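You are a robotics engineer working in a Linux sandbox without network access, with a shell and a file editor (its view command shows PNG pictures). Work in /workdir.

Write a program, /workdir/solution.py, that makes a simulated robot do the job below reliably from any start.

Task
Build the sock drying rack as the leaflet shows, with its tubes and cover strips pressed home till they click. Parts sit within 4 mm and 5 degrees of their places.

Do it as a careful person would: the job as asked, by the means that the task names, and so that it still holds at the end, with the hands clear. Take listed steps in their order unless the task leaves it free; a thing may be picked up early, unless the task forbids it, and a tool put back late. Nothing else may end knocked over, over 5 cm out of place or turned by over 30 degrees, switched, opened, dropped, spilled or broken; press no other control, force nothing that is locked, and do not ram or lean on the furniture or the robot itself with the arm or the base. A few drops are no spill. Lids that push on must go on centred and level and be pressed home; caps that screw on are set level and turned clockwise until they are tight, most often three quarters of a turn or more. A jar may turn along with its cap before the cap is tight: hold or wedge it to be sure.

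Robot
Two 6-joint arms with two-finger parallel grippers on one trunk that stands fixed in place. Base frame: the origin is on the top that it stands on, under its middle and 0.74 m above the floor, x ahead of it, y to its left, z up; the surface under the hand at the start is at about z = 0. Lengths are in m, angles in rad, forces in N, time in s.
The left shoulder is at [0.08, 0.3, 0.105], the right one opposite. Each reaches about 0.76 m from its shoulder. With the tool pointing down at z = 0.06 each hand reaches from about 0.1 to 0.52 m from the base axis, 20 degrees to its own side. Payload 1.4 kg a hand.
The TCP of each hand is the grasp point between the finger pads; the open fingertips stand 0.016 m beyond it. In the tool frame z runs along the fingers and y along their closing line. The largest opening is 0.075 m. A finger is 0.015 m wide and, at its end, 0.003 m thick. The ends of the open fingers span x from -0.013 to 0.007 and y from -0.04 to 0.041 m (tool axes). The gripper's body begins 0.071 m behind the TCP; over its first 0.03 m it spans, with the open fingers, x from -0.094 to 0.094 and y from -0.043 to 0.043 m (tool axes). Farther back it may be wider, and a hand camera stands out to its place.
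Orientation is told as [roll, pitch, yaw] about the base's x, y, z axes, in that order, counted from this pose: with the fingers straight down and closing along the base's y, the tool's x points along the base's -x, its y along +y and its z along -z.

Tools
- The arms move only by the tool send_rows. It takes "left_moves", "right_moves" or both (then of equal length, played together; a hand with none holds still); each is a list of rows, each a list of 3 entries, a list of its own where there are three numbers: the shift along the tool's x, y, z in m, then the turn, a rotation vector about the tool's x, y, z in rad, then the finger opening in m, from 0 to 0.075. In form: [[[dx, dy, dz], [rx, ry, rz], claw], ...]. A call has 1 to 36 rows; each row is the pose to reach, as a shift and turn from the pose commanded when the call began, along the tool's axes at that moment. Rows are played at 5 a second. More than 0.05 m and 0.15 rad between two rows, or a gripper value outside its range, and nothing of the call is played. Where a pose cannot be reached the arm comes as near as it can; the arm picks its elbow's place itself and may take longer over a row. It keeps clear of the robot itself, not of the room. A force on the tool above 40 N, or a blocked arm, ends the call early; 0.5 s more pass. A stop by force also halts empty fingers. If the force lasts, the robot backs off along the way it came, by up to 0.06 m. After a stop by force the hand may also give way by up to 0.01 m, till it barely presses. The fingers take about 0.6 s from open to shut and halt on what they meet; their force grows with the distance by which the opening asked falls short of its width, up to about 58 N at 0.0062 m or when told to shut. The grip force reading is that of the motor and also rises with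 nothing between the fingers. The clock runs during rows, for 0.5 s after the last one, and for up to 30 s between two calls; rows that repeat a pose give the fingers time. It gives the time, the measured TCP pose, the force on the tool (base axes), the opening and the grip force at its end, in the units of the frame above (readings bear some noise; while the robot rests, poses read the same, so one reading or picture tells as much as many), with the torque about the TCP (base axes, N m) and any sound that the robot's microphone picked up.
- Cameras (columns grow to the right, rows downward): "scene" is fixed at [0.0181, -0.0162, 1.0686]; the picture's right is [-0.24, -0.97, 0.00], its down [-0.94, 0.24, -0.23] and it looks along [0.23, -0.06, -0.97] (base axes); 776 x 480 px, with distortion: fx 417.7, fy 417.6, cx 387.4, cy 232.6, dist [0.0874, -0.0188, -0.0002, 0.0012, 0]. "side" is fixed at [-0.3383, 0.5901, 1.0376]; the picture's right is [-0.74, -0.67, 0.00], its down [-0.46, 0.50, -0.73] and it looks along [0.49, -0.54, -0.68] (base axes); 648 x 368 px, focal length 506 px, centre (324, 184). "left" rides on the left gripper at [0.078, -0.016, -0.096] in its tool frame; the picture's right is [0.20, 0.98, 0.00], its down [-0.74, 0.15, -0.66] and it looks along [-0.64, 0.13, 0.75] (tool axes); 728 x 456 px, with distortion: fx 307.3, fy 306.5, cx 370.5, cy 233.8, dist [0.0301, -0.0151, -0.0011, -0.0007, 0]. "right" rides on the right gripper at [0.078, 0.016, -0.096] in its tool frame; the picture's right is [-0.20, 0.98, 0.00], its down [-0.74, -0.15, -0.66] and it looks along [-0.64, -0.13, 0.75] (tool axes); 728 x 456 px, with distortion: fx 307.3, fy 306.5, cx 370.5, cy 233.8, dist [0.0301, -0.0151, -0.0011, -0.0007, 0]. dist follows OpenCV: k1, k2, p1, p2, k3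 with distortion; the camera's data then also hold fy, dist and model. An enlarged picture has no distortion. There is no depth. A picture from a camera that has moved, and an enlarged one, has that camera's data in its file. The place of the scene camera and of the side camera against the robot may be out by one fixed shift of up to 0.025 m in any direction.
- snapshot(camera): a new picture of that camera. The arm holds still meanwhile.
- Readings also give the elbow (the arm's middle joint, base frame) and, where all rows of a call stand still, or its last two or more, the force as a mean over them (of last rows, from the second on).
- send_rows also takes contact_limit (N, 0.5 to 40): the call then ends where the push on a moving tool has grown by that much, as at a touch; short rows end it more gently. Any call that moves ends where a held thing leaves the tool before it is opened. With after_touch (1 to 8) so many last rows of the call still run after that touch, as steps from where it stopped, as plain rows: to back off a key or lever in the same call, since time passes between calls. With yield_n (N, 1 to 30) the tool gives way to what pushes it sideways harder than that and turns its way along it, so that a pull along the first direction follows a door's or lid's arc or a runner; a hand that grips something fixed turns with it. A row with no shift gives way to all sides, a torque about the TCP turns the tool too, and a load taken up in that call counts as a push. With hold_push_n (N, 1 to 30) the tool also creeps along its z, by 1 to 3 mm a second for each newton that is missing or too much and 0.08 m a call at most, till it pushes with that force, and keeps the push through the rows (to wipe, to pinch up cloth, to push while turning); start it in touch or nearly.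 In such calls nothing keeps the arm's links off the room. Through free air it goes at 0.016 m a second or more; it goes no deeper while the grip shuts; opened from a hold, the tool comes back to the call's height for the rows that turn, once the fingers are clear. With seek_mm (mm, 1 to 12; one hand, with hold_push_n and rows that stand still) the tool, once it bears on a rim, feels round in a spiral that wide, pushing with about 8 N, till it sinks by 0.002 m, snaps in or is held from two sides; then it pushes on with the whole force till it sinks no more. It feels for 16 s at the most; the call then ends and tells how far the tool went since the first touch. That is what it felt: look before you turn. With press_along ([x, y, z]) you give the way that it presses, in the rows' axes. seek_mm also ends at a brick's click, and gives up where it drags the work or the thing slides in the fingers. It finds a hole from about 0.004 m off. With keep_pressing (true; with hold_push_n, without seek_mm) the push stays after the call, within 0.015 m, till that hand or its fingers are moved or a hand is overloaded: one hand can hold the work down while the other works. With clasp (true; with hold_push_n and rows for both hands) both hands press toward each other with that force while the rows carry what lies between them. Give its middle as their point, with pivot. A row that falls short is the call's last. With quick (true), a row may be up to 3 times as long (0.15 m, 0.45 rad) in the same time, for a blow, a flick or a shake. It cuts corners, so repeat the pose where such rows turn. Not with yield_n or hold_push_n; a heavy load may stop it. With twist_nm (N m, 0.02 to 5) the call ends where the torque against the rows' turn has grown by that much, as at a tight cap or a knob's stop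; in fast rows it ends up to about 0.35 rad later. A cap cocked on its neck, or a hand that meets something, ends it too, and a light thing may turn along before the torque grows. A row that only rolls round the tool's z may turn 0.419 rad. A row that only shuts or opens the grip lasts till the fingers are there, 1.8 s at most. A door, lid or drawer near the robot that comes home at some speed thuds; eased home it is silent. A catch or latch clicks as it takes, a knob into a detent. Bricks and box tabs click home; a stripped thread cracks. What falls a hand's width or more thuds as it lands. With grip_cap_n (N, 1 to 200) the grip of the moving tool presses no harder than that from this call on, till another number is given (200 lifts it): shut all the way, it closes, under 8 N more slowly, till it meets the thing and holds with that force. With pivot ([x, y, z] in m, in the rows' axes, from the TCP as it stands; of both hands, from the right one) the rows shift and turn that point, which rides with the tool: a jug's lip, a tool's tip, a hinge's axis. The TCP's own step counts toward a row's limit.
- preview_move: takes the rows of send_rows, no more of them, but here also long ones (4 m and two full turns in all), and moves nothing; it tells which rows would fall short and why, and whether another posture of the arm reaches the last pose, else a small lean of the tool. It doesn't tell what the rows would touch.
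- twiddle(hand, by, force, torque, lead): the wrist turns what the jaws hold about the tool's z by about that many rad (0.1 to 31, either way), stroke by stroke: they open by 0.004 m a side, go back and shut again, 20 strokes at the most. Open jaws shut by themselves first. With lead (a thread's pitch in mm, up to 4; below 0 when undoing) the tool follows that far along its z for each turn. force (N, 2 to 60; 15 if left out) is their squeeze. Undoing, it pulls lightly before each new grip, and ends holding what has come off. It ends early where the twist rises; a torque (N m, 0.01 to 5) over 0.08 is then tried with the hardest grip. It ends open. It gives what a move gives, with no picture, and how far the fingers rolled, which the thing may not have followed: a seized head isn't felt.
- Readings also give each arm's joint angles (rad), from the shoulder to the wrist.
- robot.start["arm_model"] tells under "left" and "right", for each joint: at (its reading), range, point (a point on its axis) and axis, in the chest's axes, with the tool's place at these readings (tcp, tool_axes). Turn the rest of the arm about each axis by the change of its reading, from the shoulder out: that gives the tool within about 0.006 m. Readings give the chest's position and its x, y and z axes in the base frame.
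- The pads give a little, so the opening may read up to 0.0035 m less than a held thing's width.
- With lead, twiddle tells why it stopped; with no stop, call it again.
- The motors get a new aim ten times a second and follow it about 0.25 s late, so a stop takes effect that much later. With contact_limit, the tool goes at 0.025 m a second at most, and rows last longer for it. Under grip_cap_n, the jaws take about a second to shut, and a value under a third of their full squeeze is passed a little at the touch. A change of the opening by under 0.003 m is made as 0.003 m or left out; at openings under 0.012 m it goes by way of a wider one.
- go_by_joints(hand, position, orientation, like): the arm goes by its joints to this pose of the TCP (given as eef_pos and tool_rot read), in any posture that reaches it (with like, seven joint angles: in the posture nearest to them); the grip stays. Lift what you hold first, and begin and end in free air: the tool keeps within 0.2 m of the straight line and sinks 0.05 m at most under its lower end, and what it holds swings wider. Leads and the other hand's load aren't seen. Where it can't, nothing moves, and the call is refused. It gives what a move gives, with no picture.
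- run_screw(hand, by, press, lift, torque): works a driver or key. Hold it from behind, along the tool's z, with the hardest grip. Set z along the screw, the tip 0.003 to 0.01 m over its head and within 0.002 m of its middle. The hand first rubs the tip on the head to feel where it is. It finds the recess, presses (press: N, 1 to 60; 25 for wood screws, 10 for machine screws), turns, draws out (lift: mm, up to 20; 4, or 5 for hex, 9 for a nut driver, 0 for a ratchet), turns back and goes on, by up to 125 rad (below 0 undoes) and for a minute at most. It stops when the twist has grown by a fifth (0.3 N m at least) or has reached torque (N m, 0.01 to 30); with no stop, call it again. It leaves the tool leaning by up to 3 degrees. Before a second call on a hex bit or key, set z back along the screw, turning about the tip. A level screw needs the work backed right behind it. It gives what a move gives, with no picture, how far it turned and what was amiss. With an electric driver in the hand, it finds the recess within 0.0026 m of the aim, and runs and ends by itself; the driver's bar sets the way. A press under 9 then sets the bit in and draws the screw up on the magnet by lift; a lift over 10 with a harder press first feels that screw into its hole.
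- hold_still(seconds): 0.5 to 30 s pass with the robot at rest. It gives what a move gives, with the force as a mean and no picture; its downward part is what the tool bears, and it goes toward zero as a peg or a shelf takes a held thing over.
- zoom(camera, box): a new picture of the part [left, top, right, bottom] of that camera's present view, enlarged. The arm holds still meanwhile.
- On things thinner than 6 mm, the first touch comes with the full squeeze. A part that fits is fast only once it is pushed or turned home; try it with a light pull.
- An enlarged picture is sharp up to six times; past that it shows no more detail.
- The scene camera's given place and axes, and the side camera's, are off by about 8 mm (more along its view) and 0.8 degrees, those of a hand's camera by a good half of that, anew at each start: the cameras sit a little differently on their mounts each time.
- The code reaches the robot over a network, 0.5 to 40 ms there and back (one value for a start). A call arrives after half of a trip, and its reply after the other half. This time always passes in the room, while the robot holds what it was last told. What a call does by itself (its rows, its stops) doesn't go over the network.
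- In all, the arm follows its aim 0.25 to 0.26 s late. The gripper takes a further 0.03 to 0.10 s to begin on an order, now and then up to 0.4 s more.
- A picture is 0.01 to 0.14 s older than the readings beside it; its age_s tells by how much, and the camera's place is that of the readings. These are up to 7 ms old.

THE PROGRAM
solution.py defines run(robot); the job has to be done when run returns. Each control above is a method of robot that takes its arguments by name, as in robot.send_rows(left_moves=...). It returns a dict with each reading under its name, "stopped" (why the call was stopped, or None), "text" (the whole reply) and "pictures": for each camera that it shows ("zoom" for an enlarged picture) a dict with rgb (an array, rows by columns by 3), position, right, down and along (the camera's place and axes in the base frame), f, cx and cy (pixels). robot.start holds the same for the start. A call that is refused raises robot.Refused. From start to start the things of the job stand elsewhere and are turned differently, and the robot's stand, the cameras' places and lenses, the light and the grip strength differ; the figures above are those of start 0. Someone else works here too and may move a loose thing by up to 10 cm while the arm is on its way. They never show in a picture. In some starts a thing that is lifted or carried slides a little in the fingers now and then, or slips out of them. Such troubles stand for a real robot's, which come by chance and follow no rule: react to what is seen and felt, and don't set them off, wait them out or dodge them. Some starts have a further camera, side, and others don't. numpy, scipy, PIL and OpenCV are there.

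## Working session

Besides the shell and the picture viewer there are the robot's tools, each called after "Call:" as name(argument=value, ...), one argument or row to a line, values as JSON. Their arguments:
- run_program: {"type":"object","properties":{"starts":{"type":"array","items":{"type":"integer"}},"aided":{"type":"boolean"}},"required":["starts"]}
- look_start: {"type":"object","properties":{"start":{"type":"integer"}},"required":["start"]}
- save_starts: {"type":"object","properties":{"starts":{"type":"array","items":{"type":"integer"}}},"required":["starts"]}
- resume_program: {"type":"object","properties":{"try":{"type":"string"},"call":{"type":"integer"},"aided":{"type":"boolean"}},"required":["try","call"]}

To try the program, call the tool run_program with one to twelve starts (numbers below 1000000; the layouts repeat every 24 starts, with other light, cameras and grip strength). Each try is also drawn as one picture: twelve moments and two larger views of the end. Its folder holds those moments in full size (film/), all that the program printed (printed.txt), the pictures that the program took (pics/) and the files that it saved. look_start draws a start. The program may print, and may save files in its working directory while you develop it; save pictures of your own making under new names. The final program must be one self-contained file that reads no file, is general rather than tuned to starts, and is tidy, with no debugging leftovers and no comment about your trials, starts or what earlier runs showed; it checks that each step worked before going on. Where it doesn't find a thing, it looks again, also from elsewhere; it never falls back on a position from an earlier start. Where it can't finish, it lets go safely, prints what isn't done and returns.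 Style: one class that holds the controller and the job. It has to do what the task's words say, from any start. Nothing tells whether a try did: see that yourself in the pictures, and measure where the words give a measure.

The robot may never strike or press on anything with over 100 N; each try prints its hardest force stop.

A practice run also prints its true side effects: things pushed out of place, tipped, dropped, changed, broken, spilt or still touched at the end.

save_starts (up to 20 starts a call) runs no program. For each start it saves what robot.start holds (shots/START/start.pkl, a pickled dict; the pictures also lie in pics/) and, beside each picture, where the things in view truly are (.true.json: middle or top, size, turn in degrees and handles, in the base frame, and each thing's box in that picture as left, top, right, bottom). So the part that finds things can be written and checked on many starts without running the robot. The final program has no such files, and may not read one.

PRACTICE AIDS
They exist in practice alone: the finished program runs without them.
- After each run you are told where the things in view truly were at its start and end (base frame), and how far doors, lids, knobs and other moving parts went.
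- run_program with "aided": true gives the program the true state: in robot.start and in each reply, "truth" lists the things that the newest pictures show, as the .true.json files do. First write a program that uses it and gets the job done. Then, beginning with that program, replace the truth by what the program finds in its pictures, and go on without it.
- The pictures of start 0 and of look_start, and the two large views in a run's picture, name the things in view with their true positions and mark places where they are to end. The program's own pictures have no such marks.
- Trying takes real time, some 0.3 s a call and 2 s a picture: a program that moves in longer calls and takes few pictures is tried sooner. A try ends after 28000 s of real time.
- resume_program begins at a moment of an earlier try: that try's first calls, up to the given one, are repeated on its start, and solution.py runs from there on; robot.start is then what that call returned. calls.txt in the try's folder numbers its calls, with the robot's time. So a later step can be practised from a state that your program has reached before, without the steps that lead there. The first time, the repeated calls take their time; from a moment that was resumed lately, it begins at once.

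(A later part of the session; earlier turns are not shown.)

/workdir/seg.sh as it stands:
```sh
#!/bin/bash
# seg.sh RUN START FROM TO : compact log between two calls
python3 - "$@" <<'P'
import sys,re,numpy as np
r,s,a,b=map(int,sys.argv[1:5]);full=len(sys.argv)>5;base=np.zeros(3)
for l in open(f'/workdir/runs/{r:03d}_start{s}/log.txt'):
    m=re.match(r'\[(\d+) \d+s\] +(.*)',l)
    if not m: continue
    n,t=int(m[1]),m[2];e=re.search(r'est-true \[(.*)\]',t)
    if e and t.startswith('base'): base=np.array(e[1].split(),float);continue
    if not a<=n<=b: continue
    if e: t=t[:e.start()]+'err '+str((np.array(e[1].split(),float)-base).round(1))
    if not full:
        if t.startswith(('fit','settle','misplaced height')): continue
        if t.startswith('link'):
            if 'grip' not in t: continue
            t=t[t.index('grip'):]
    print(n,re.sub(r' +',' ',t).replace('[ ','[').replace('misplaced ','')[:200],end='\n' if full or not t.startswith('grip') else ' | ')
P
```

```bash
cd /workdir && cat src/vision.py; cat src/dev.py
```

```text
# ---------------------------------------------------------------- seeing

def ramp(x, low, high):
    return np.clip((x - low) / (high - low), 0, 1)


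def table_colour(picture):
    """The colour that the wooden top has in this camera."""
    pixels = picture["rgb"][::4, ::4].reshape(-1, 3) + 1.0
    red, warm = np.log(pixels[:, 0] / pixels[:, 1]), np.log(pixels[:, 1] / pixels[:, 2])
    wooden = (red > 0.12) & (red < 0.48) & (warm > 0.2) & (warm < 0.65)
    pixels = pixels[wooden] if wooden.sum() > 50 else pixels
    return np.median(pixels[pixels[:, 1] >= np.percentile(pixels[:, 1], 40)], 0)


def likeness(rgb, colour):
    """How much pixels, given relative to the table's colour, look like a material (0 to 1)."""
    log = np.log(np.maximum(rgb, 1e-3))
    green, warm, light = log[..., 1] - log[..., 0], log[..., 1] - log[..., 2], log[..., 1]
    if colour == TEAL:
        return ramp(green + 0.5 * warm, 0.16, 0.34) * ramp(green, 0.15, 0.25)
    if colour == YELLOW:
        return ramp(warm + 0.4 * light, 0.18, 0.36) * ramp(warm, 0.05, 0.15) * ramp(green, -0.4, -0.3)
    if colour == WHITE:
        lit = ramp(light - 1.5 * warm, 0.25, 0.55) * ramp(warm, 0.02, -0.08)
        return np.maximum(lit, 0.5 * ramp(green - warm, 0.2, 0.35) * ramp(light, -0.6, -0.3)) * ramp(green, 0.45, 0.35)
    if colour == WOOD:
        return ramp(light + 3 * green, -0.4, -0.7) * ramp(green, 0.05, -0.03) * ramp(green, -0.55, -0.4)
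    if colour == DARK:
        return ramp(light, -0.3, -0.55) * ramp(green, 0.5, 0.35)
    if colour == GREY:
        return ramp(green - warm, 0.22, 0.4) * ramp(light, 0.35, 0.15)
    return 1 - np.maximum(likeness(rgb, TEAL), likeness(rgb, YELLOW))


def make_view(picture, camera):
    """A picture, prepared for fitting, with the camera (a thing) that took it."""
    rgb = cv2.GaussianBlur(picture["rgb"].astype(np.float32), (0, 0), 0.8)
    return SimpleNamespace(camera=camera, rgb=(rgb + 8) / (np.float32(camera.table) + 8),
                           size=np.array(rgb.shape[1::-1]), centre=np.array([picture["cx"], picture["cy"]]),
                           focal=np.array([picture["f"], picture.get("fy", picture["f"])]),
                           lens=np.asarray(picture.get("dist", np.zeros(5)), float))


def changes(view, former):
    """A fixed camera's view with what differs from a former one painted grey, and the rest like the bare table."""
    changed = ramp(np.linalg.norm(np.log(view.rgb / former.rgb), axis=2, keepdims=True), 0.05, 0.3)
    return SimpleNamespace(**{**vars(view), "rgb": 1 + changed * np.float32((-0.2, 0, 0.2))})


def project(view, points):
    """Pixels and depths of world points."""
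    local = apply(inv(where(view.camera)), points)
    depth = local[..., 2]
    x, y = np.moveaxis(local[..., :2], -1, 0) / np.maximum(depth, 1e-3)
    k1, k2, p1, p2, k3 = view.lens
    r2 = np.minimum(x * x + y * y, 2.5)
    gain = 1 + r2 * (k1 + r2 * (k2 + r2 * k3)) + 2 * np.clip(p1 * y + p2 * x, -0.01, 0.01)
    return np.stack([x * gain + p2 * r2, y * gain + p1 * r2], -1) * view.focal + view.centre, depth


def in_picture(view, pixels, depth):
    return (depth > 0.02) & np.all((pixels > 3) & (pixels < view.size - 4), axis=-1)


def colours_at(view, pixels):
    return cv2.remap(view.rgb, pixels.astype(np.float32), None, cv2.INTER_LINEAR, borderMode=cv2.BORDER_REPLICATE)


def cast(things, eye, targets):
    """Distance to, and colour of, what the rays from the eye through the targets meet first."""
    rays = unit(targets - eye)
    reach, colour = np.full(len(rays), np.inf), np.full(len(rays), UNSEEN)
    for thing in things:
        T = where(thing)
        local_eye, local_rays = apply(inv(T), eye), rays @ T[:3, :3]
        for solid in thing.shape.solids:
            way = solid.centre - local_eye
            outside = way @ way - solid.radius ** 2
            near = np.flatnonzero(local_rays @ way > (np.sqrt(outside) if outside > 0 else -np.inf))
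            if len(near):
                slope = local_rays[near] @ solid.planes[:, :3].T
                slope[np.abs(slope) < 1e-9] = 1e-9
                cut = -(solid.planes @ np.r_[local_eye, 1]) / slope
                entry, leave = np.where(slope < 0, cut, -np.inf).max(1), np.where(slope > 0, cut, np.inf).min(1)
                first = (entry > 0) & (entry < leave) & (entry < reach[near])
                reach[near[first]], colour[near[first]] = entry[first], solid.colour
    return reach, colour


def keep_samples(group, which):
    for name in ("points", "tangents", "across", "colours", "outline"):
        setattr(group, name, getattr(group, name)[which])
    return group


def edges_in_picture(view, thing):
    """The group of a thing's edge samples that fall into a view, in the thing's frame."""
    rows = thing.shape.edges
    points, tangents, radii = rows[:, :3], rows[:, 3:6], rows[:, 6:7]
    eye = apply(inv(where(thing)), where(view.camera)[:3, 3])
    across = unit(np.cross(tangents, points - eye))
    toward = np.cross(tangents, across)
    lean = np.clip(np.abs(radii) / np.maximum(np.sum((eye - points) * toward, 1, keepdims=True), 1e-6), 0, 1)
    points = points + radii * np.sqrt(1 - lean ** 2) * across + np.abs(radii) * lean * toward
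    group = SimpleNamespace(view=view, thing=thing, points=points, tangents=tangents, across=across,
                            colours=rows[:, 7].astype(int), outline=np.zeros(len(rows), bool))
    return keep_samples(group, in_picture(view, *project(view, apply(where(thing), points))))


def visible_edges(view, things, occluders):
    """Groups of edge samples that nothing hides; `outline` marks those that border another colour."""
    eye = where(view.camera)[:3, 3]
    groups = [g for g in (edges_in_picture(view, thing) for thing in things) if len(g.points)]
    if not groups:
        return []
    targets = []
    for g in groups:
        T = where(g.thing)
        gap = np.maximum(0.0008, 1.5 * np.linalg.norm(apply(T, g.points) - eye, axis=1) / view.focal[0])[:, None]
        targets.append(np.stack([apply(T, g.points + k * gap * g.across) for k in (0, -1, 1)], 1))
    cuts = np.cumsum([len(t) for t in targets])[:-1]
    hits = [np.split(column.reshape(-1, 3), cuts) for column in cast(occluders, eye, np.vstack(targets).reshape(-1, 3))]
    for g, target, reach, colour in zip(groups, targets, *hits):
        ahead = np.linalg.norm(target[:, :1] - eye, axis=2) - reach
        own = colour[:, 1:] == g.colours[:, None]
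        hidden = (ahead[:, 0] > 0.0015) | np.any(~own & (ahead[:, 1:] > 0.004), axis=1)
        g.outline = own[:, 0] != own[:, 1]
        g.across = np.where(own[:, :1], g.across, -g.across)
        keep_samples(g, ~hidden & own.any(1))
    return [g for g in groups if len(g.points)]


def locate_samples(g):
    """Projects a group's samples; their normals point out of the thing."""
    g.world = apply(where(g.thing), g.points)
    steps = apply(where(g.thing), g.points + 1e-4 * np.array([g.tangents, g.across]))
    g.pixels, depth = project(g.view, g.world)
    g.depth = np.maximum(depth, 0.01)
    tangent, outward = project(g.view, steps)[0] - g.pixels
    normals = unit(tangent)[:, ::-1] * [1, -1]
    g.normals = normals * np.where(np.sum(normals * outward, 1) < 0, -1, 1)[:, None]
    g.noise = np.hypot(0.4, 0.00015 * g.view.focal[0] / g.depth)


def sample_slopes(g, free):
    """Pixels by which each sample moves along its normal per small motion of each free thing."""
    camera = where(g.view.camera)
    local = apply(inv(camera), g.world)
    slope = np.c_[g.normals, -np.sum(g.normals * local[:, :2], 1) / g.depth]
    slope = slope * (g.view.focal[0] / g.depth)[:, None] @ camera[:3, :3].T
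    J = np.zeros((len(local), 6 * len(free)))
    seen, seeing = lineage(g.thing), lineage(g.view.camera)
    for i, thing in enumerate(free):
        sign = (thing in seen) - (thing in seeing)
        if sign:
            T = where(thing)
            J[:, 6 * i:6 * i + 6] = sign * np.c_[slope @ T[:3, :3], np.cross(g.world - T[:3, 3], slope) @ T[:3, :3]]
    return J


def match_samples(g, reach):
    """Finds each sample's edge in the picture, within `reach` pixels along its normal."""
    step = np.maximum(reach / 11, 0.7)[:, None]
    offsets = np.arange(-14, 15) * step
    rgb = colours_at(g.view, g.pixels[:, None] + offsets[..., None] * g.normals[:, None])
    change = np.linalg.norm(rgb[:, 2:] - rgb[:, :-2], axis=2)
    before, peak, after = change[:, 1:-3], change[:, 2:-2], change[:, 3:-1]
    contrast = peak / (0.3 + rgb[:, 3:-3].mean(2))
    like = np.ones(offsets.shape)
    for colour in np.unique(g.colours):
        like[g.colours == colour] = likeness(rgb[g.colours == colour], colour)
    inner, outer = like[:, :-6], like[:, 6:]
    distinct = (g.colours != STEEL)[:, None]
    fitting = np.where(g.outline[:, None], inner * (1 - 0.9 * distinct * outer), np.maximum(inner, outer))
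    offsets = offsets[:, 3:-3]
    score = fitting * contrast / (contrast + 0.08) * (contrast > 0.035) * (peak >= before) * (peak > after)
    score *= np.exp(-0.7 * (offsets / reach[:, None]) ** 2) * (np.abs(offsets) <= reach[:, None])
    best = np.arange(len(score)), score.argmax(1)
    bend = np.minimum(before[best] - 2 * peak[best] + after[best], -1e-6)
    g.miss = offsets[best] + np.clip(0.5 * (before[best] - after[best]) / bend, -0.5, 0.5) * step[:, 0]
    g.found = score[best] > 0.12


def fit_edges(views, things, free, occluders, rounds=9):
    """Moves the free things, within their play, till the edges of `things` match the views."""
    priors = np.array([thing.local for thing in free])
    play = np.concatenate([thing.play for thing in free])
    for k, share in enumerate(np.r_[np.geomspace(2.5, 0.1, rounds - 2), 0, 0]):
        if k % 3 == 0 or k == rounds - 2:
            groups = [g for view in views for g in visible_edges(view, things, occluders)]
        rows = [np.zeros((0, len(play) + 1))]
        for g in groups:
            locate_samples(g)
            J = sample_slopes(g, free)
            doubt = np.minimum(share * np.linalg.norm(J * play, axis=1), 90)
            match_samples(g, np.maximum(doubt, 6 * g.noise))
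            close = doubt * g.depth / g.view.focal[0] < 0.002
            noise = np.hypot(g.noise, doubt / 6) * np.where(g.outline, 1, 1.5)
            rows.append((np.c_[J, g.miss] / noise[:, None])[g.found & (g.outline | close)])
        rows = np.vstack(rows)
        J, miss = rows[:, :-1], rows[:, -1]
        drift = twist(inv(priors) @ np.array([thing.local for thing in free])).ravel()
        step = np.zeros(len(play))
        for _ in range(5):
            weight = 0.2 / (1 + ((miss - J @ step) / 2.5) ** 2) ** 2
            information = (J.T * weight) @ J + np.diag(play ** -2.0)
            step = np.linalg.solve(information, J.T @ (weight * miss) - drift / play ** 2)
        for thing, motion in zip(free, step.reshape(-1, 6)):
            thing.local = thing.local @ untwist(motion)
    return SimpleNamespace(views=views, groups=groups, free=free, covariance=inv(information))


def support(fit, things, camera=None):
    """The share of the things' outline, or of all their edges, that the pictures bear out, and the outline's samples."""
    groups = [g for g in fit.groups if g.thing in things and (camera is None or camera is g.view.camera)]
    found, outline = np.hstack([np.zeros((2, 0), bool)] + [(g.found, g.outline) for g in groups])
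    return max(hits.sum() / max(len(hits), 1) for hits in (found, found[outline])), outline.sum()


def covariance_of(fit, thing):
    i = 6 * fit.free.index(thing)
    return fit.covariance[i:i + 6, i:i + 6]


def depths_at(view, things, cell=4):
    """A function that gives the depth of the nearest of the things at and around any pixels."""
    pixels = np.float32(np.mgrid[:view.size[0]:cell, :view.size[1]:cell].T + cell / 2)
    rays = cv2.undistortPoints(((pixels - view.centre) / view.focal).reshape(-1, 1, 2), np.eye(3), view.lens)
    rays, camera = np.c_[rays[:, 0], np.ones(len(rays))], where(view.camera)
    depth = cast(things, camera[:3, 3], apply(camera, rays))[0] / np.linalg.norm(rays, axis=1)
    depth = cv2.erode(np.minimum(depth, 9).reshape(pixels.shape[:2]), np.ones((3, 3))).T
    return lambda at: depth[tuple(np.moveaxis(np.clip(at, 0, view.size - 1).astype(int) // cell, -1, 0))]


def align(views, things, mover, occluders, step, x=0, y=0, z=0, pitch=0, yaw=0):
    """Gives `mover` that motion, out to so many millimetres and degrees, which lays the most of the things'
    outline on borders of their colour. Tells whether any was clearly better than none."""
    steps = spread(step, 0.6 * step)
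    counts = np.round(spread((x, y, z), (0, pitch, yaw)) / steps)
    grid = np.stack(np.meshgrid(*[np.arange(-count, count + 1) for count in counts]), -1).reshape(-1, 6) * steps
    moves = where(mover) @ untwist(grid) @ inv(where(mover))
    lengthwise = not counts[1:].any()
    score = -2.5 * grid.any(1) - np.linalg.norm(grid / spread(20, 10), axis=1)
    for view in views:
        ahead = depths_at(view, [thing for thing in occluders if thing not in things])
        for g in (keep_samples(g, g.outline | lengthwise) for g in visible_edges(view, things, things) if g.outline.any()):
            sides = apply(where(g.thing), np.vstack([g.points + side * steps[0] * g.across for side in (-0.8, 0.8)]))
            pixels, depth = project(view, sides @ moves[:, :3, :3].transpose(0, 2, 1) + moves[:, None, :3, 3])
            shown = in_picture(view, pixels, depth) & (depth < ahead(pixels) + 0.004)
            inner, outer = np.split(colours_at(view, pixels), 2, axis=1)
            contrast = np.sum((inner - outer) ** 2, 2) / (0.3 + (inner + outer).mean(2) / 2) ** 2
            like = np.maximum(likeness(inner, g.colours[0]), likeness(outer, g.colours[0]) * ~g.outline)
            evidence = like * contrast / (contrast + 0.02) - np.where(g.outline, 0.25, 0.1)
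            idle = lengthwise & (np.abs(g.tangents @ (inv(where(g.thing)) @ where(mover))[:3, 0]) > 0.99)
            score += evidence * shown[:, :len(g.points)] @ np.where(idle, 0.2, 1)
    mover.local = mover.local @ untwist(grid[score.argmax()])
    return grid[score.argmax()].any()


UNKNOWN = 0.3  # the likeness that a hidden spot is taken to have
MAP_STEP = 0.0025
MAP_X, MAP_Y = np.arange(-0.12, 0.8, MAP_STEP), np.arange(-1.05, 1.05, MAP_STEP)


def top_map(view, height, screens=()):
    """The picture as seen from straight above on a level plane, and which cells it shows past the screens."""
    x, y = np.meshgrid(MAP_X, MAP_Y, indexing="ij")
    pixels, depth = project(view, np.stack([x, y, np.full_like(x, height)], -1))
    return colours_at(view, pixels), in_picture(view, pixels, depth) & (depths_at(view, screens)(pixels) > depth + 0.1)


def table_like(rgb):
    return (np.abs(np.diff(np.log(rgb), axis=2)).max(2) < 0.14) & (rgb[..., 1] > 0.4)


def is_bare(view, points):
    """Whether the table shows, with nothing on it, around each of the points."""
    rgb, covered = top_map(view, 0)
    bare = cv2.erode(np.uint8(covered & table_like(rgb)), np.ones((13, 13), np.uint8))
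    return bare[np.searchsorted(MAP_X, points[..., 0]), np.searchsorted(MAP_Y, points[..., 1])] > 0


def match_bars(view, screens, colour, height, length, width, rows=(0,)):
    """Yields the likeliest places (x, y, heading) for parallel bars of one colour lying level."""
    rgb, covered = top_map(view, height, screens)
    wood = np.float32(covered & table_like(rgb))
    light = cv2.blur(wood * rgb[..., 1] + 0.02, (71, 71)) / cv2.blur(wood + 0.02, (71, 71))
    like = np.float32((likeness(rgb / light[..., None], colour) - UNKNOWN) * covered)
    half = int(np.hypot(length / 2, width / 2 + max(rows)) / MAP_STEP) + 6
    dx, dy = np.mgrid[-half:half + 1, -half:half + 1] * MAP_STEP
    best, headings = np.full(like.shape, -1, np.float32), np.zeros(like.shape)
    for heading in np.radians(np.arange(0, 180, 3.0)):
        u, v = dx * np.cos(heading) + dy * np.sin(heading), dy * np.cos(heading) - dx * np.sin(heading)
        beside = np.min([np.abs(v - row) for row in rows], 0) - width / 2
        beyond = np.abs(u) - length / 2
        out = np.maximum(beside, beyond)
        inside = ramp(out, 0.001, -0.001)
        border = ramp(out, 0.001, 0.004) * (out < 0.012) * np.where(beside < 0, 4, 1)
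        score = cv2.filter2D(like, -1, np.float32(inside / inside.sum() - border / border.sum()),
                             borderType=cv2.BORDER_CONSTANT)
        headings[score > best] = heading
        best = np.maximum(best, score)
    for _ in range(12):
        i, j = np.unravel_index(best.argmax(), best.shape)
        if best[i, j] < 0.22:
            break
        yield MAP_X[i], MAP_Y[j], headings[i, j]
        dx, dy, heading = MAP_X[:, None] - MAP_X[i], MAP_Y - MAP_Y[j], headings[i, j]
        best[(np.abs(dx * np.cos(heading) + dy * np.sin(heading)) < 0.7 * length)
             & (np.abs(dy * np.cos(heading) - dx * np.sin(heading)) < 0.8 * width + 0.006)] = -1


def match_posts(view, screens):
    """Yields the likeliest places (x, y) for a tube that stands on end."""
    score = np.mean([likeness(top_map(view, z)[0], GREY) for z in np.linspace(0.005, TUBE_LENGTH, 12)], 0)
    score = (cv2.blur(score, (5, 5)) - cv2.blur(score, (31, 31))) * top_map(view, 0, screens)[1]
    for _ in range(12):
        i, j = np.unravel_index(score.argmax(), score.shape)
        if score[i, j] < 0.45:
            break
        yield MAP_X[i], MAP_Y[j]
        score[np.hypot(MAP_X[:, None] - MAP_X[i], MAP_Y - MAP_Y[j]) < 0.04] = 0


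def leaflet_pose(view, base_centre):
    """Where the leaflet stands behind the base: a wide pale patch with bare wood in front of it and beside it."""
    rgb, covered = top_map(view, 0.01)
    pale = np.float32(np.where(covered, np.maximum(likeness(rgb, GREY), likeness(rgb, WHITE)), 0.5))
    behind, beside = np.mgrid[-24:25, -100:101] * MAP_STEP
    inside = (behind >= 0) & (np.abs(beside) < 0.215)
    around = (behind > -0.025) & ~inside
    score = cv2.filter2D(pale, -1, np.float32(inside / inside.sum() - around / around.sum()))
    score[(MAP_X[:, None] < base_centre[0] + 0.1) | (np.abs(MAP_Y - base_centre[1]) > 0.3)] = -1
    i, j = np.unravel_index(score.argmax(), score.shape)
    return shifted((MAP_X[i] - 0.015, MAP_Y[j], 0)) @ turned(2, -np.pi / 2)

# ======== dev only
import sys,pickle,time,traceback,os
np.set_printoptions(precision=1,suppress=True,linewidth=170)
DEV=SimpleNamespace(times={},truth=[],n=0,b=None,t=0,calls=0,t0=time.time(),out=open('log.txt','w',buffering=1))
def say(*a): print(f'[{DEV.calls} {DEV.t:.0f}s]',*a,file=DEV.out)
NAMES={'rack base':('base',.017),'notched rail':('rail',.0235),'cover strip':('strip',.005),'drying rod':('rod',0),'upright tube':('tube',.08),'tube holder':('holder',.016)}
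def mid(t): return apply(where(t),[0,0,dict(NAMES.values()).get(t.kind,0)])
def versus(t):
    c=[x for x in DEV.truth if NAMES.get(x['name'],'?')[0]==t.kind]
    if not c: return f'{t.kind}@{mid(t)*1000}'
    x=min(c,key=lambda x:np.linalg.norm(x['centre']-mid(t)))
    return f"{t.kind} true {np.array(x['centre'])*1000} tilt {x['tilt']} est-true {(mid(t)-x['centre'])*1000}"
class Spy:
    def __init__(s,r): s.r=r;s.start=r.start;s.Refused=r.Refused
    def __getattr__(s,n):
        def f(**k):
            t=time.time();r=getattr(s.r,n)(**k);e=DEV.times.setdefault(n+k.get('camera',''),[0,0]);e[0]+=1;e[1]+=time.time()-t;DEV.calls+=1;DEV.t=r.get('time',DEV.t)
            if r.get('truth') and r.get('pictures'):
                DEV.truth=r['truth']+([x for x in DEV.truth if all(x['name']!=y['name'] or np.abs(np.subtract(x['centre'],y['centre'])).max()>.003 for y in r['truth'])] if n=='zoom' else [])
            if r.get('pictures'): os.makedirs('rp',exist_ok=True);pickle.dump((n,k,[{a:b for a,b in p.items() if a!='rgb'} for p in r['pictures'].values()][0],r.get('truth')),open(f'rp/{DEV.calls}.pkl','wb'))
            extra=[l for l in r['text'].split('\n') if l and not l.startswith(('time','left_','right_','chest','taken','left joints allow','right joints allow','stops so far'))]
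            if r.get('stopped'): say('STOPPED',r['stopped'])
            if extra and n not in('zoom',): say('TEXT',n,extra)
            return r
        return f
_fit=fit_edges
def fit_edges(views,things,free,occ,rounds=9):
    before=[t.local for t in free];F=_fit(views,things,free,occ,rounds);DEV.n+=1
    os.makedirs('fits',exist_ok=True);tile([draw(F,v) for v in views],min(2,len(views)),f'fits/{DEV.n:03d}.jpg')
    sup={}
    for g in F.groups: sup.setdefault((g.view.camera,),None) if 0 else None
    kinds=sorted({t.kind for t in things})
    say(f'  fit {DEV.n}',' | '.join(c.kind+': '+' '.join('%s %.2f/%d'%(k,*s) for k in kinds for s in[support(F,[t for t in things if t.kind==k],c)] if s[1]) for c in {id(v.camera):v.camera for v in views}.values()))
    if len(free)<5: say('     ',*[f'{t.kind} {twist(inv(b)@t.local)*1000}' for t,b in zip(free,before)])
    return F
def wrap(name,after=None,before=None):
    f=getattr(RackBuilder,name)
    def g(self,*a,**k):
        if before: before(self,*a,**k)
        r=f(self,*a,**k)
        if after: after(self,r,*a,**k)
        return r
    setattr(RackBuilder,name,g)
def dpose(A,B): return np.r_[B[:3,3]-A[:3,3],twist(B@inv(A))[3:]]*1000
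wrap('survey',lambda s,r:[say(versus(t)) for DEV.truth in[s.robot.start.get('truth',[])] for t in s.things] if not s.arms[0].sightings else 0)
wrap('calibrate',lambda s,r,a:say('errors',a.hand,len(a.sightings),a.errors*1000))
wrap('settle',lambda s,r,a,q,*k,**kw:say('settle',dpose(link_frames(q)[6],link_frames(a.q)[6])))
DEV.trail=[]
wrap('play',lambda s,r,a,*k,**kw:DEV.trail.append(where(a.tool)[:3,3]))
wrap('glide',lambda s,r,a,T,*k,**kw:say('glide',dpose(T,where(a.tool)),'F',r[a.hand+'_ft_force'],'gap',a.gap,*(['trail',*[(p-T[:3,3])@T[:3,:3]*1000 for p in DEV.trail]] if kw else [])),lambda *a,**k:DEV.trail.clear())
wrap('press',lambda s,r,a,T,p,f:say('press',f,dpose(T,where(a.tool)),'F',r.get(a.hand+'_mean force')))
wrap('look',lambda s,r,a,loose=(),*k,**kw:[say('   ',versus(t)) for t in [*loose,a.load] if t and t.shape])
_mis=misplacement
def misplacement(p,T):
    r=_mis(p,T);f=sys._getframe(1).f_code.co_name
    if f!='inspect' or abs(r).max()>.0015: say('misplaced',f,p.kind,r.ravel()*1000)
    return r
_align=align
def align(v,t,m,*a,**k):
    b=m.local;r=_align(v,t,m,*a,**k);d=twist(inv(b)@m.local)*1000
    if r: say('  ALIGN',m.kind,t[0].kind,d)
    return r
wrap('insert',lambda s,r,*a:say('inserted' if r else '!! MISS'))
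wrap('post_watcher',lambda s,r,a,t:say('watcher',s.other(a).watching,where(s.other(a).camera)[:3,3]*1000,s.other(a).q))
wrap('pick',before=lambda s,a,p,g:say('==== PICK',a.hand,p.kind,mid(p)*1000,'grasp',g[:3,3]*1000,np.degrees(np.arctan2(g[0,2],-g[2,2])).round()))
wrap('place',lambda s,r,a,t:say('==== PLACED' if s.part.seat else '==== LAID',s.part.kind,apply(inv(where(t)),mid(s.part))*1000),lambda s,a,t:say('==== PLACE',s.part.kind,t.local[:3,3]*1000,where(t)[:3,3]*1000))
wrap('best_turn',lambda s,r,a,p,T,g,*k:say('turn',np.degrees(Rotation.from_matrix(r[:3,:3]).as_euler('xyz')),'q',(posture(a,T@r@g)*100).round(),'guard',guard_clearance(a,posture(a,T@r@g)[None])*1000))
wrap('lose',before=lambda s,t:say('!! LOSE',t.kind,mid(t)*1000))
wrap('try_out',lambda s,r,t,*a:say('  try',t.kind,round(r[0],2),mid(t)*1000))
wrap('locate',lambda s,r,t,c:say('locate',t.kind,bool(r),versus(t)))
def keep(s,r):
    for t in s.of_kind(s.part.kind): t.seat and say('   ',versus(t))
    dump(s,f'st/{DEV.calls}.pkl')
wrap('inspect',keep)
wrap('recover',before=lambda s,a:a is s.arms[0] and say('!! TROUBLE',traceback.format_exc().strip().split('\n')[-1],'IN',[f.name for f in traceback.extract_tb(sys.exc_info()[2]) if f.name!='g']))
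wrap('press_with_fingertips',before=lambda s,t:say('==== PRESS'))
def dump(s,name,extra=None):
    cams=[s.scene]+[a.camera for a in s.arms]+[SimpleNamespace(view=s.outset)]*bool(s.outset);rgb=[c.view.rgb for c in cams]
    for c in cams: c.view.rgb=None
    os.makedirs(name.split('/')[0],exist_ok=True);pickle.dump({**{k:v for k,v in vars(s).items() if k not in('robot','troubles')},'extra':extra},open(name,'wb'))
    for c,x in zip(cams,rgb): c.view.rgb=x
wrap('look',before=lambda s,a,loose=(),subject=None,sliding=None:dump(s,f'lk/{DEV.calls}.pkl',(a,loose,subject,sliding)))
_run=run;RESUME=None
def run(robot):
    try:
        if RESUME:
            b=RackBuilder.__new__(RackBuilder);vars(b).update(pickle.loads(RESUME));b.robot=Spy(robot);b.troubles=RuntimeError,ValueError,robot.Refused;b.assemble()
        else: _run(Spy(robot))
    except Exception: say(traceback.format_exc());print(traceback.format_exc()[-600:])
    print('real',round(time.time()-DEV.t0),'cpu',round(time.process_time()),{k:(a,round(b)) for k,(a,b) in DEV.times.items()})
```

```bash
cd /workdir && cat src/kin.py
```

```text
"""Builds the sock drying rack: four tubes, two rails, six rods and two cover strips, in that order.

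All poses are found by fitting edge models of the parts to the pictures. The same fits
calibrate the cameras and the arms, whose readings alone are too coarse for the push fits.
"""

import contextlib
import itertools
import re
from types import SimpleNamespace

import cv2
import numpy as np
from scipy.optimize import least_squares, linear_sum_assignment
from scipy.spatial import ConvexHull
from scipy.spatial.transform import Rotation

# ---------------------------------------------------------------- poses

EX, EY, UP = np.eye(3)
TOOL_DOWN = np.diag([-1.0, 1.0, -1.0, 1.0])


def unit(v):
    v = np.asarray(v, float)
    return v / np.maximum(np.linalg.norm(v, axis=-1, keepdims=True), 1e-12)


def shifted(offset):
    offset = np.asarray(offset, float)
    T = np.tile(np.eye(4), offset.shape[:-1] + (1, 1))
    T[..., :3, 3] = offset
    return T


def turned(axis, angle):
    """Rotation about coordinate axis 0, 1 or 2, for one angle or an array of them."""
    i, j = (axis + 1) % 3, (axis + 2) % 3
    T = np.tile(np.eye(4), np.shape(angle) + (1, 1))
    T[..., i, i] = T[..., j, j] = np.cos(angle)
    T[..., j, i] = np.sin(angle)
    T[..., i, j] = -T[..., j, i]
    return T


def inv(T):
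    return np.linalg.inv(T)


def apply(T, points):
    return np.asarray(points, float) @ T[:3, :3].T + T[:3, 3]


def twist(T):
    """Shift and rotation vector of a pose, or of an array of poses."""
    return np.concatenate([T[..., :3, 3], Rotation.from_matrix(T[..., :3, :3]).as_rotvec()], -1)


def untwist(v):
    T = shifted(v[..., :3])
    T[..., :3, :3] = Rotation.from_rotvec(v[..., 3:]).as_matrix()
    return T


def heading_of(T):
    return np.arctan2(T[1, 0], T[0, 0])


def levelled(T):
    """The pose with the same place and heading, standing flat on the table."""
    return shifted(T[:3, 3] * (1, 1, 0)) @ turned(2, heading_of(T))


def spread(shift, turn):
    """Standard deviations of a pose, from millimetres and degrees along its own axes."""
    return np.r_[np.broadcast_to(shift, 3) * 1e-3, np.radians(np.broadcast_to(turn, 3))]


def read_pose(reply, hand):
    turn = Rotation.from_euler("xyz", reply[hand + "_tool_rot"]).as_rotvec()
    return untwist(np.r_[reply[hand + "_eef_pos"], turn]) @ TOOL_DOWN


def camera_pose(picture):
    T = shifted(picture["position"])
    T[:3, :3] = np.array([picture["right"], picture["down"], picture["along"]]).T
    return untwist(twist(T))


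# ---------------------------------------------------------------- arm model

ARM_FOOT = {"left": (0.06, 0.3, 0.105), "right": (0.06, -0.3, 0.105)}
JOINT_AXES = (2, 1, 1, 1, 0, 2)  # yaw, shoulder, elbow, wrist pitch, wrist side, roll
JOINT_PLACES = ((0, 0, 0), (0.02, 0, 0), (0, 0, 0.264), (-0.06, 0, 0.245), (0, 0, 0.0741), (0, 0, 0))
TCP_OFFSET = np.array([0.044, 0.0, 0.1661])
Q_LOW = np.array([-2.58, -1.0, 0.4, -1.532, -1.35, -2.055])
Q_HIGH = np.array([2.58, 2.05, 3.0, 1.532, 1.35, 2.055])
FRICTION = np.array([0.008, 0.018, 0.02, 0.02, 0.02, 0.015])  # rad by which a joint stops short
STIFFNESS = np.array([80.0, 80.0, 80.0, 10.0, 10.0, 10.0])  # N m per rad
MASSES = ((1, 1.47, (0, 0, 0.13)), (2, 0.98, (-0.054, 0, 0.12)), (4, 0.85, (0, 0, -0.01)), (5, 0.6, (0, 0, 0.07)))


def link_frames(q):
    """The frames of the six links and of the tool, relative to the arm's foot."""
    q = np.asarray(q, float)
    frames, T = [], np.eye(4)
    for i, (axis, place) in enumerate(zip(JOINT_AXES, JOINT_PLACES)):
        joint = turned(axis, q[..., i])
        joint[..., :3, 3] = place
        T = T @ joint
        frames.append(T)
    return np.stack(frames + [T @ shifted(TCP_OFFSET)], -3)


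def joint_angles(T):
    """The posture for tool poses given relative to the arm's foot; NaN where out of reach."""
    wrist = T[..., :3, 3] - T[..., :3, :3] @ TCP_OFFSET
    yaw = np.arctan2(wrist[..., 1], wrist[..., 0])
    L = turned(2, -yaw) @ T
    pitch = np.arctan2(L[..., 0, 2], L[..., 2, 2]) % (2 * np.pi)
    out = np.hypot(wrist[..., 0], wrist[..., 1]) - 0.02 - 0.0741 * np.sin(pitch)
    high = wrist[..., 2] - 0.0741 * np.cos(pitch)
    upper, fore = 0.264, np.hypot(0.245, 0.06)
    cosine = (out ** 2 + high ** 2 - upper ** 2 - fore ** 2) / (2 * upper * fore)
    bend = np.where(np.abs(cosine) <= 1, np.arccos(np.clip(cosine, -1, 1)), np.nan)
    shoulder = np.arctan2(out, high) - np.arctan2(fore * np.sin(bend), upper + fore * cosine)
    elbow = bend + np.arctan2(0.06, 0.245)
    return np.stack([yaw, shoulder, elbow, pitch - shoulder - elbow,
                     -np.arcsin(np.clip(L[..., 1, 2], -1, 1)), np.arctan2(L[..., 1, 0], L[..., 1, 1])], -1)


def joint_torques(frames, point, force):
    """What a force at a point asks of each joint."""
    axes = np.stack([frames[..., i, :3, axis] for i, axis in enumerate(JOINT_AXES)], -2)
    return np.sum(axes * np.cross(point[..., None, :] - frames[..., :6, :3, 3], force), -1)


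def gravity_torques(q):
    frames = link_frames(q)
    return sum(joint_torques(frames, frames[..., link, :3, :] @ np.r_[centre, 1], -9.81 * mass * UP)
               * (np.arange(6) <= link) for link, mass, centre in MASSES)


def headroom(q):
    """How far postures are from the nearest joint limit; negative beyond it."""
    return np.nan_to_num(np.minimum(q - Q_LOW, Q_HIGH - q).min(-1), nan=-1.0)


# An arm's errors: joint offsets, sag per N m of gravity, pose of its foot, pose of its tool.
ERROR_MEAN = np.r_[np.zeros(6), 0, 0.001, 0.001, 0.006, 0.006, 0, np.zeros(12)]
ERROR_SPREAD = np.r_[0.012, 0.015, 0.02, 0.03, 0.035, 0.05, 1e-4, 0.001, 0.0015, 0.005, 0.006, 1e-4,
                     spread((20, 20, 3), (0.5, 0.8, 1.2)), spread(1.2, 0.3)]


def true_frames(hand, errors, q):
    """Where the links and the tool really are for motor angles q."""
    offsets, sag, foot, tool = errors.reshape(4, 6)
    frames = shifted(ARM_FOOT[hand]) @ untwist(foot) @ link_frames(q + offsets + sag * gravity_torques(q))
    frames[..., 6, :, :] = frames[..., 6, :, :] @ untwist(tool)
    return frames


def motor_angles(hand, errors, T):
    """The motor angles that really bring the tool to T."""
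    offsets, sag, foot, tool = errors.reshape(4, 6)
    q = joint_angles(inv(shifted(ARM_FOOT[hand]) @ untwist(foot)) @ T @ inv(untwist(tool))) - offsets
    return q - sag * gravity_torques(q)


def fit_arm_errors(hand, sightings):
    """The errors that best explain where the tool was seen in various postures."""
    q, seen, covariance = (np.array(column) for column in zip(*sightings))
    whiten = inv(np.linalg.cholesky(covariance + np.diag(spread(0.5, 0.12) ** 2)))

    def misfit(x):
        model = true_frames(hand, ERROR_MEAN + x * ERROR_SPREAD, q)[:, 6]
        off = np.einsum("nij,nj->ni", whiten, twist(inv(seen) @ model))
        return np.r_[(off / (1 + np.sum(off ** 2, 1, keepdims=True) / 20) ** 0.3).ravel(), x]

    return ERROR_MEAN + least_squares(misfit, np.zeros(24), ftol=1e-4, max_nfev=30).x * ERROR_SPREAD
```

```bash
cd /workdir && ./brief.sh 26 | cut -c1-1500
```

```text
026_start400 49:r-tube*. 95:r-tube*. 143:l-tube*. 184:r-tube*. 229:r-rail. 279:l-rail. 321:l-rod. 358:l-rod. 396:l-rod. 436:l-rod. 474:l-rod. 518:l-rod. 560:l-strip <566 the strip is no longer where it was > <574 LOSE strip [ 235.5 -196.     5. ]> 580:l-strip. P* 649:r-strip <655 the strip is no longer where it was > 662:r-strip. P*
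026_start401 51:r-tube*. 102:r-tube*. 141:r-tube*. 195:r-tube*. 243:r-rail. 287:r-rail. 332:l-rod. 368:l-rod. 413:l-rod. 470:l-rod M M M <544 the rod does not go in > laid 580:l-rod M M M <644 the rod does not go in > M M M <690 the rod does not go in > laid 736:l-rod. 780:l-rod. 817:l-rod. 861:l-rod. 910:r-strip. P* 974:l-strip. P*
026_start402 46:r-tube*. 96:r-tube*. 140:r-tube*. 183:r-tube*. 229:r-rail. 270:r-rail. 313:r-rod. 357:r-rod. 400:r-rod. 445:r-rod. 486:r-rod. 531:r-rod. 578:r-strip. P* 635:r-strip. P*
026_start403 53:r-tube*. 95:r-tube*. 140:r-tube*. 182:r-tube*. 222:r-rail. 259:r-rail. 302:l-rod. 343:l-rod. 378:l-rod. 423:l-rod. 463:r-rod. 509:r-rod. 558:r-strip <562 the strip is no longer where it was > 565:r-strip M M M <644 the strip does not go in > M M M <756 the strip does not go in > M M M <811 the strip does not go in > M M M <871 the strip does not go in > laid 909:r-strip. P* 965:r-strip <974 stopped in row 2 (right hand): the force on the tool passed its limit > 979:r-strip <983 the strip is no longer where it was > 986:r-strip. P*
026_start404 54:r-tube*. 99:r-tube*. 142:r-tube*. 180:r-tube*. 227:r-rail. 266:r-rail. 308:l-rod. 352:l-rod. 398:l-rod. 438:l-rod. 481:l-rod. 519:l-rod M M M <572 the rod does not go in > M M M <633 the rod does not go in > laid 677:r-rod. 731:l-rod. 774:r-strip. P* 831:r-strip <843 heard: thud> <844 stopped in row 14 (right hand): the held thing left the tool; the comm> <845 LOSE strip [ 177.2 -187.4  205.9]> 892:r-strip <897 the strip is no longer where it was > <902 LOSE strip [ 230.9 -191.1   15. ]> <961 a strip is nowhere to be seen > 1023:l-strip <1033 LOSE strip [269.6 139.4 203.8]> <1033 the fingers missed the strip > 1080:r-strip <1085 the strip is no longer where it was > 1089:r-strip <1096 stopped in row 6 (right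 hand): the force on the tool passed its limit > 1102:r-strip <1106 the strip is no longer where it was > 1109:r-strip <1114 the strip is no longer where it was >
026_start405 44:r-tube*. 86:l-tube*. 129:l-tube*. 175:l-tube*. 218:r-rail nw. 249:l-rail. 297:l-rod. 337:l-rod. 377:l-rod. 413:l-rod. 452:l-rod. 495:l-rod. 539:l-strip. P* 601:l-strip M M. P*
026_start406 64:r-tube*. 110:r-tube*. 161:l-tube*. 205:l-tube M*. 273:l-rail <279 the rail is no longer where it was > <287 LOSE rail [ 317.3 -156.2   23.5]> 368:r-rail. 415:l-rail. 462:l-rod. 506:l-rod. 550:l-rod. 593:l-rod. 634:l-rod. 677:l-rod. 720:l-rod. 754:r-strip. P* 819:l-strip <824 the strip is no longer where it was > 830:l-strip M M. P*
026_start407 56:r-tube*. 99:r-tube*. 144:r-tube nw M <179 the tube or its seat is not where it should be > <186 LOSE base [307.   10.7  17. ]> <187 LOSE strip [ 298.8 -265.6    5. ]> <211 a base is nowhere to be seen > <235 a base is nowhere to be seen > <257 a base is nowhere to be seen > <277 a base is nowhere to be seen > <298 a base is nowhere to be seen > <321 a base is nowhere to be seen > <343 a base is nowhere to be seen > <352 heard: thud>
026_start408 51:r-tube*. 102:r-tube*. 149:r-tube M*. 213:r-tube*. 258:r-rail. 297:r-rail. 341:l-rod. 379:l-rod. 415:l-rod. 457:l-rod. 503:r-rod. 540:r-rod. 578:r-strip <589 stopped in row 5 (right hand): the held thing left the tool; the comma> <590 LOSE strip [ 285.9 -450.7   48.3]> 602:r-strip <611 stopped in row 5 (right hand): the held thing left the tool; the comma> <612 LOSE strip [ 321.1 -443.6  110.2]> 623:r-strip <653  (row 2: joint 4 at its end (1 is at the shoulder); short by 0.008 m a> <665 LOSE strip [ 182.  -423.6    5. ]> M. P* 749:r-strip M. P*
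026_start409 48:r-tube*. 98:l-tube*. 144:l-tube*. 192:l-tube*. 231:l-rail. 277:l-rail. 336:l-rod. 377:l-rod. 412:l-rod. 452:l-rod. 499:l-rod. 538:l-rod. 574:l-strip M. P* 644:l-strip. P*
026_start410 48:r-tube*. 99:r-tube*. 139:r-tube*. 179:r-tube*. 221:r-rail. 266:r-rail. 313:l-rod. 352:l-rod. 389:l-rod. 429:l-rod. 469:l-rod. 505:l-rod. 541:r-strip. P* 599:r-strip. P*
026_start411 57:r-tube*. 101:r-tube*. 140:r-tube*. 188:r-tube*. 232:r-rail <236 the rail is no longer where it was > 241:r-rail <245 the rail is no longer where it was > 250:r-rail. 296:r-rail <300 the rail is no longer where it was > 305:r-rail. 345:l-rod nw. 373:r-rod. 417:r-rod. 457:l-rod nw. 492:r-rod. 539:l-rod nw. 573:r-strip. P* 636:r-strip. P*
```

```bash
cd /workdir && ./seg.sh 26 403 556 700 | cut -c1-220
```

```text
557 base [0.1 0.1 0. -0.3 0.5 0. ]
558 rod true [317. -294. 183.] tilt 56 err [-0.7 -0.5 -0.1]
558 rod true [321. -193. 183.] tilt 11 err [0.2 -0.8 0.2]
558 rod true [320. -227. 183.] tilt 34 err [0.3 -0.4 -0. ]
558 rod true [319. -261. 183.] tilt 56 err [-0.2 -0.6 0.1]
558 rod true [317. -329. 183.] tilt 6 err [-0.9 -0.4 0.2]
558 rod true [321. -159. 183.] tilt 56 err [1. -0.1 0.2]
558 ==== PICK right strip [216.4 -489.5 5. ] grasp [60. 0. 17.5] 38.0
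558 turn [0. 0. 180.] q [-85. -13. 245. 45. 57. 84.] guard [101.2]
562 ALIGN strip strip [0. 12. 0. -0. 0. -41.9]
562 ALIGN strip strip [-38. 0. -0. 0. -0. -0.]
562 strip true [163. -569. 5.] tilt 0 err [11.9 52.9 -0. ]
562 pick strip [-25.8 -31.6 -0. -25.6 -31.7 -0. ]
562 !! TROUBLE RuntimeError: the strip is no longer where it was IN ['assemble', 'advance', 'pick']
564 base [0.1 0.1 0. -0.2 0.6 -0. ]
565 ==== PICK right strip [190.6 -521.2 5. ] grasp [60. 0. 17.5] 38.0
565 turn [0. 0. 180.] q [-101. -10. 244. 35. 51. 67.] guard [109.9]
569 strip true [163. -569. 5.] tilt 0 err [11.9 52. -0. ]
569 pick strip [-0. -0.9 -0. 0. -0.9 -0. ]
573 glide [-2. 3.2 0.5 14.2 9.6 8. ] F [0.1, 6.6, 13.4] gap 0.0414 trail [2.2 -2.9 -2.3] [2. -2.9 -2.1] [1.9 -2.6 -2.1] [1.7 -2.8 -1.9]
575 glide [-0.4 2.2 -1.1 2.2 4.3 1.2] F [-0.9, -0.5, -2.8] gap 0.0191
575 ==== PLACE strip [-0. 0. 39.] [446.5 -252.5 188.8]
575 turn [-8. 0. 0.] q [15. 29. 122. 139. -59. -140.] guard [180.2]
579 watcher True [156.3 87.3 218.5] [-1. -0.6 2.2 0.2 -0.1 -0.2]
582 ALIGN grip strip [-0. 0. 0. -0. 20.9 -0. ]
582 ALIGN grip strip [-5. -0. -0. 0. -0. 0.]
582 rail true [431. -247. 174.] tilt 0 err [0.1 -0.9 -0.7]
582 strip true [433. -202. 240.] tilt 15 err [-3. -59.8 0.7]
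586 ALIGN grip strip [0. 0. 1. -0. 0. -0.]
586 ALIGN grip strip [-20. -0. -0. -0. 0. -0.]
586 rail true [431. -247. 174.] tilt 0 err [0.1 -1. -0.7]
586 strip true [430. -187. 210.] tilt 9 err [-0.9 -81.1 0.5]
586 line_up strip [-0.9 -20.2 17.3 -1.9 -20.2 16.1]
590 ALIGN grip strip [0. 0. 0. -0. 31.4 0. ]
590 ALIGN grip strip [19. 0. -0. 0. 0. 0.]
590 rail true [431. -247. 174.] tilt 0 err [0. -1. -0.7]
590 strip true [431. -167. 208.] tilt 8 err [-0.9 -64.5 0.2]
590 line_up strip [-0.8 16.4 15.2 0.1 16.4 13.7]
594 ALIGN grip strip [0. 0. 0. -0. 20.9 -0. ]
594 rail true [431. -247. 174.] tilt 0 err [0.2 -0.9 -0.7]
594 strip true [432. -185. 210.] tilt 8 err [-0.9 -65.1 -0.2]
594 line_up strip [0.4 -2.1 16. 0.6 -2.1 16. ]
598 ALIGN grip strip [-0. -0. -0. 0. 20.9 -0. ]
598 rail true [431. -247. 174.] tilt 0 err [0.1 -0.9 -0.7]
598 strip true [432. -182. 208.] tilt 8 err [-0.9 -64.1 0.2]
598 line_up strip [0.8 1.8 14.6 0.4 1.8 14.3]
602 ALIGN grip strip [0. -0. 0. 0. 20.9 0. ]
602 rail true [431. -247. 174.] tilt 0 err [0.1 -1. -0.7]
602 strip true [432. -184. 207.] tilt 8 err [-1. -65.9 0.4]
602 line_up strip [0.6 -2. 13.9 0.3 -2. 13.5]
606 ALIGN grip strip [0. 0. 0. -0. 20.9 -0. ]
606 rail true [431. -247. 174.] tilt 0 err [0.2 -0.9 -0.7]
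606 strip true [432. -183. 209.] tilt 8 err [-1.7 -65.3 -0.4]
606 line_up strip [-0.6 -0.3 14.9 0.1 -0.3 14.6]
607 glide [-0.2 0.2 8.4 3.9 -18.7 1.5] F [5.1, 0.2, 5.4] gap 0.0191
609 press 6 [0.7 0.6 7.2 8. -19.8 1.4] F [-0.09, 0.29, 5.63]
609 !! MISS
610 glide [-1.5 0.1 5. 6.3 -12.4 1.7] F [-6.2, -0.3, -4.4] gap 0.0191
613 ALIGN grip strip [0. 0. -0. 0. 20.9 0. ]
613 rail true [430. -246. 174.] tilt 0 err [1.1 -1.7 -0.8]
613 strip true [431. -181. 224.] tilt 11 err [-1.2 -64.8 -0.7]
617 ALIGN grip strip [0. -0. 0. 0. 20.9 0. ]
617 rail true [430. -246. 174.] tilt 0 err [1.2 -1.7 -0.7]
617 strip true [431. -183. 212.] tilt 10 err [-0.6 -64.5 -0.2]
617 line_up strip [0.5 0.2 17.5 -0.7 0.3 18.6]
618 glide [-1.4 1. 8. 7. -15.3 -1.4] F [5.1, 0.0, 6.4] gap 0.0191
620 press 6 [-0.6 1.7 6.8 12. -16.6 4.4] F [0.64, -0.06, 7.41]
620 !! MISS
621 glide [-1. 0.4 4.3 5.8 -7.5 1.2] F [-5.3, -0.9, -4.4] gap 0.0191
624 ALIGN grip strip [0. 0. -0. 0. 20.9 -0. ]
624 rail true [431. -246. 174.] tilt 0 err [0.3 -1.4 -0.7]
624 strip true [431. -182. 223.] tilt 10 err [-1.4 -64.8 -1.4]
628 ALIGN grip strip [0. -0. -0. 0. 20.9 0. ]
628 rail true [431. -246. 174.] tilt 0 err [0.3 -1.7 -0.7]
628 strip true [432. -182. 210.] tilt 10 err [-0.9 -64.4 0.3]
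628 line_up strip [0.4 1.3 16.4 0.6 1.2 16.5]
632 ALIGN grip strip [0. -0. 0. -0. 20.9 -0. ]
632 rail true [431. -246. 174.] tilt 0 err [0.2 -1.6 -0.7]
632 strip true [431. -183. 210.] tilt 9 err [-1.2 -64.9 0.1]
632 line_up strip [-0.4 -0.3 16.3 -1.3 -0.3 16.4]
636 ALIGN grip strip [0. -0. -0. 0. 20.9 0. ]
636 ALIGN grip strip [-10. 0. -0. 0. 0. -0.]
636 rail true [431. -246. 174.] tilt 0 err [0.2 -1.7 -0.7]
636 strip true [432. -183. 211.] tilt 9 err [-1.6 -75.3 0.3]
636 line_up strip [-0.6 -10.7 17.3 -0.1 -10.7 17.7]
640 ALIGN grip strip [0. 0. 1. -0. -0. -0.]
640 rail true [431. -246. 174.] tilt 0 err [0.3 -1.7 -0.7]
640 strip true [432. -174. 211.] tilt 9 err [-1.3 -73.3 -0.2]
640 line_up strip [-0.3 0.3 17.3 0.3 0.3 16.8]
641 glide [0.9 1.4 8.1 13.7 -20.9 3.2] F [5.0, -0.3, 6.9] gap 0.0191
643 press 6 [0.5 2.1 6.7 11.8 -21. 4.2] F [-1.55, -0.04, 5.84]
643 !! MISS
644 glide [0.1 0.8 1.3 6.7 -6.6 2.8] F [-5.9, 0.0, -4.6] gap 0.0191
644 !! TROUBLE RuntimeError: the strip does not go in IN ['assemble', 'advance', 'place']
647 glide [0.3 0.3 -2. 25.7 -155.8 1.8] F [5.1, 0.3, 4.5] gap 0.0191
652 base [0.1 0.1 0. -0.7 0.5 0.1]
653 ==== PLACE strip [0. 0. 39.] [223.2 -244.8 189. ]
653 turn [0. 0. 0.] q [46. -45. 190. 135. -54. -102.] guard [103.8]
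658 watcher True [460. 76.2 236.1] [-0.6 0.2 1.5 0.6 0.9 1.3]
661 ALIGN grip strip [0. 0. 1. -0. -0. -0.]
661 rail true [207. -241. 174.] tilt 0 err [0.4 0.7 -0.7]
661 strip true [213. -172. 235.] tilt 3 err [-3.5 -70.8 -0.8]
665 ALIGN grip strip [0. 0. -1. 0. -0. 0.]
665 rail true [207. -241. 174.] tilt 0 err [0.6 0.7 -0.8]
665 strip true [208. -168. 208.] tilt 1 err [0.5 -72.5 -1.4]
665 line_up strip [2. -0.2 13. 0.9 -0.2 12.9]
669 ALIGN grip strip [0. 0. 1. -0. 0. 0.]
669 ALIGN grip strip [-3. 0. -0. -0. 0. 0.]
669 rail true [207. -241. 174.] tilt 0 err [0.4 0.5 -0.9]
669 strip true [210. -167. 211.] tilt 5 err [-0.8 -70.1 -0.4]
669 line_up strip [1.9 3.3 16.7 0.6 3.3 17.3]
673 rail true [207. -241. 174.] tilt 0 err [0.6 0.8 -0.8]
673 strip true [207. -172. 210.] tilt 0 err [-1. -71.9 -1.1]
673 line_up strip [-1.1 -3.7 13.3 -1.8 -3.7 16.9]
677 ALIGN grip strip [-0. 0. -0. -0. 31.4 -0. ]
677 rail true [207. -241. 174.] tilt 0 err [0.5 0.9 -0.8]
677 strip true [208. -167. 209.] tilt 2 err [-0.7 -75.7 -0.3]
677 line_up strip [0.2 -2.6 13.9 -0.9 -2.5 16.1]
681 ALIGN grip strip [0. 0. -0. 0. 10.5 -0. ]
681 rail true [207. -241. 174.] tilt 0 err [0.5 0.8 -0.8]
681 strip true [209. -165. 210.] tilt 3 err [-1.5 -78.2 2.4]
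681 line_up strip [-1.1 -2.9 21.5 0.6 -3.1 15.9]
685 ALIGN grip strip [-0. -0. -1. -0. 0. 0.]
685 ALIGN grip strip [19. -0. 0. -0. 0. 0.]
685 rail true [207. -241. 174.] tilt 0 err [0.4 0.7 -0.9]
685 strip true [208. -163. 210.] tilt 1 err [0.1 -56.7 -1.4]
685 line_up strip [0.7 20.5 15.5 1.7 20.5 14.4]
686 glide [1. 5.2 5.5 43.5 -67.7 9.8] F [2.1, 2.9, 4.0] gap 0.0191
688 press 6 [4.4 5.4 5. 30.5 -24.6 2.6] F [-0.65, 0.35, 5.58]
688 !! MISS
689 glide [-1.1 -1. 0.4 25.2 -92.9 0.4] F [0.5, -0.8, -3.3] gap 0.0191
692 ALIGN grip strip [0. -0. 1. 0. 0. -0.]
692 ALIGN grip strip [-17. 0. -0. 0. 0. -0.]
692 rail true [207. -241. 174.] tilt 0 err [0.6 0.7 -0.7]
692 strip true [212. -179. 218.] tilt 3 err [-0.1 -70.8 -4.5]
696 ALIGN grip strip [0. -0. -1. -0. 0. -0.]
696 ALIGN grip strip [15. 0. 0. -0. 0. -0.]
696 rail true [207. -241. 174.] tilt 0 err [0.6 0.9 -0.8]
696 strip true [209. -168. 209.] tilt 1 err [0.2 -59.9 -0.7]
696 line_up strip [2.3 12.1 15.2 1.9 12.1 14. ]
700 ALIGN grip strip [0. -0. 0. 0. -10.5 0. ]
700 ALIGN grip strip [-11. -0. -0. -0. -0. -0.]
700 rail true [207. -241. 174.] tilt 0 err [0.6 0.8 -0.8]
700 strip true [223. -174. 212.] tilt 4 err [-0.4 -68.7 -3.1]
700 line_up strip [15.5 -2.3 12.5 15. -2.4 17.8]
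```

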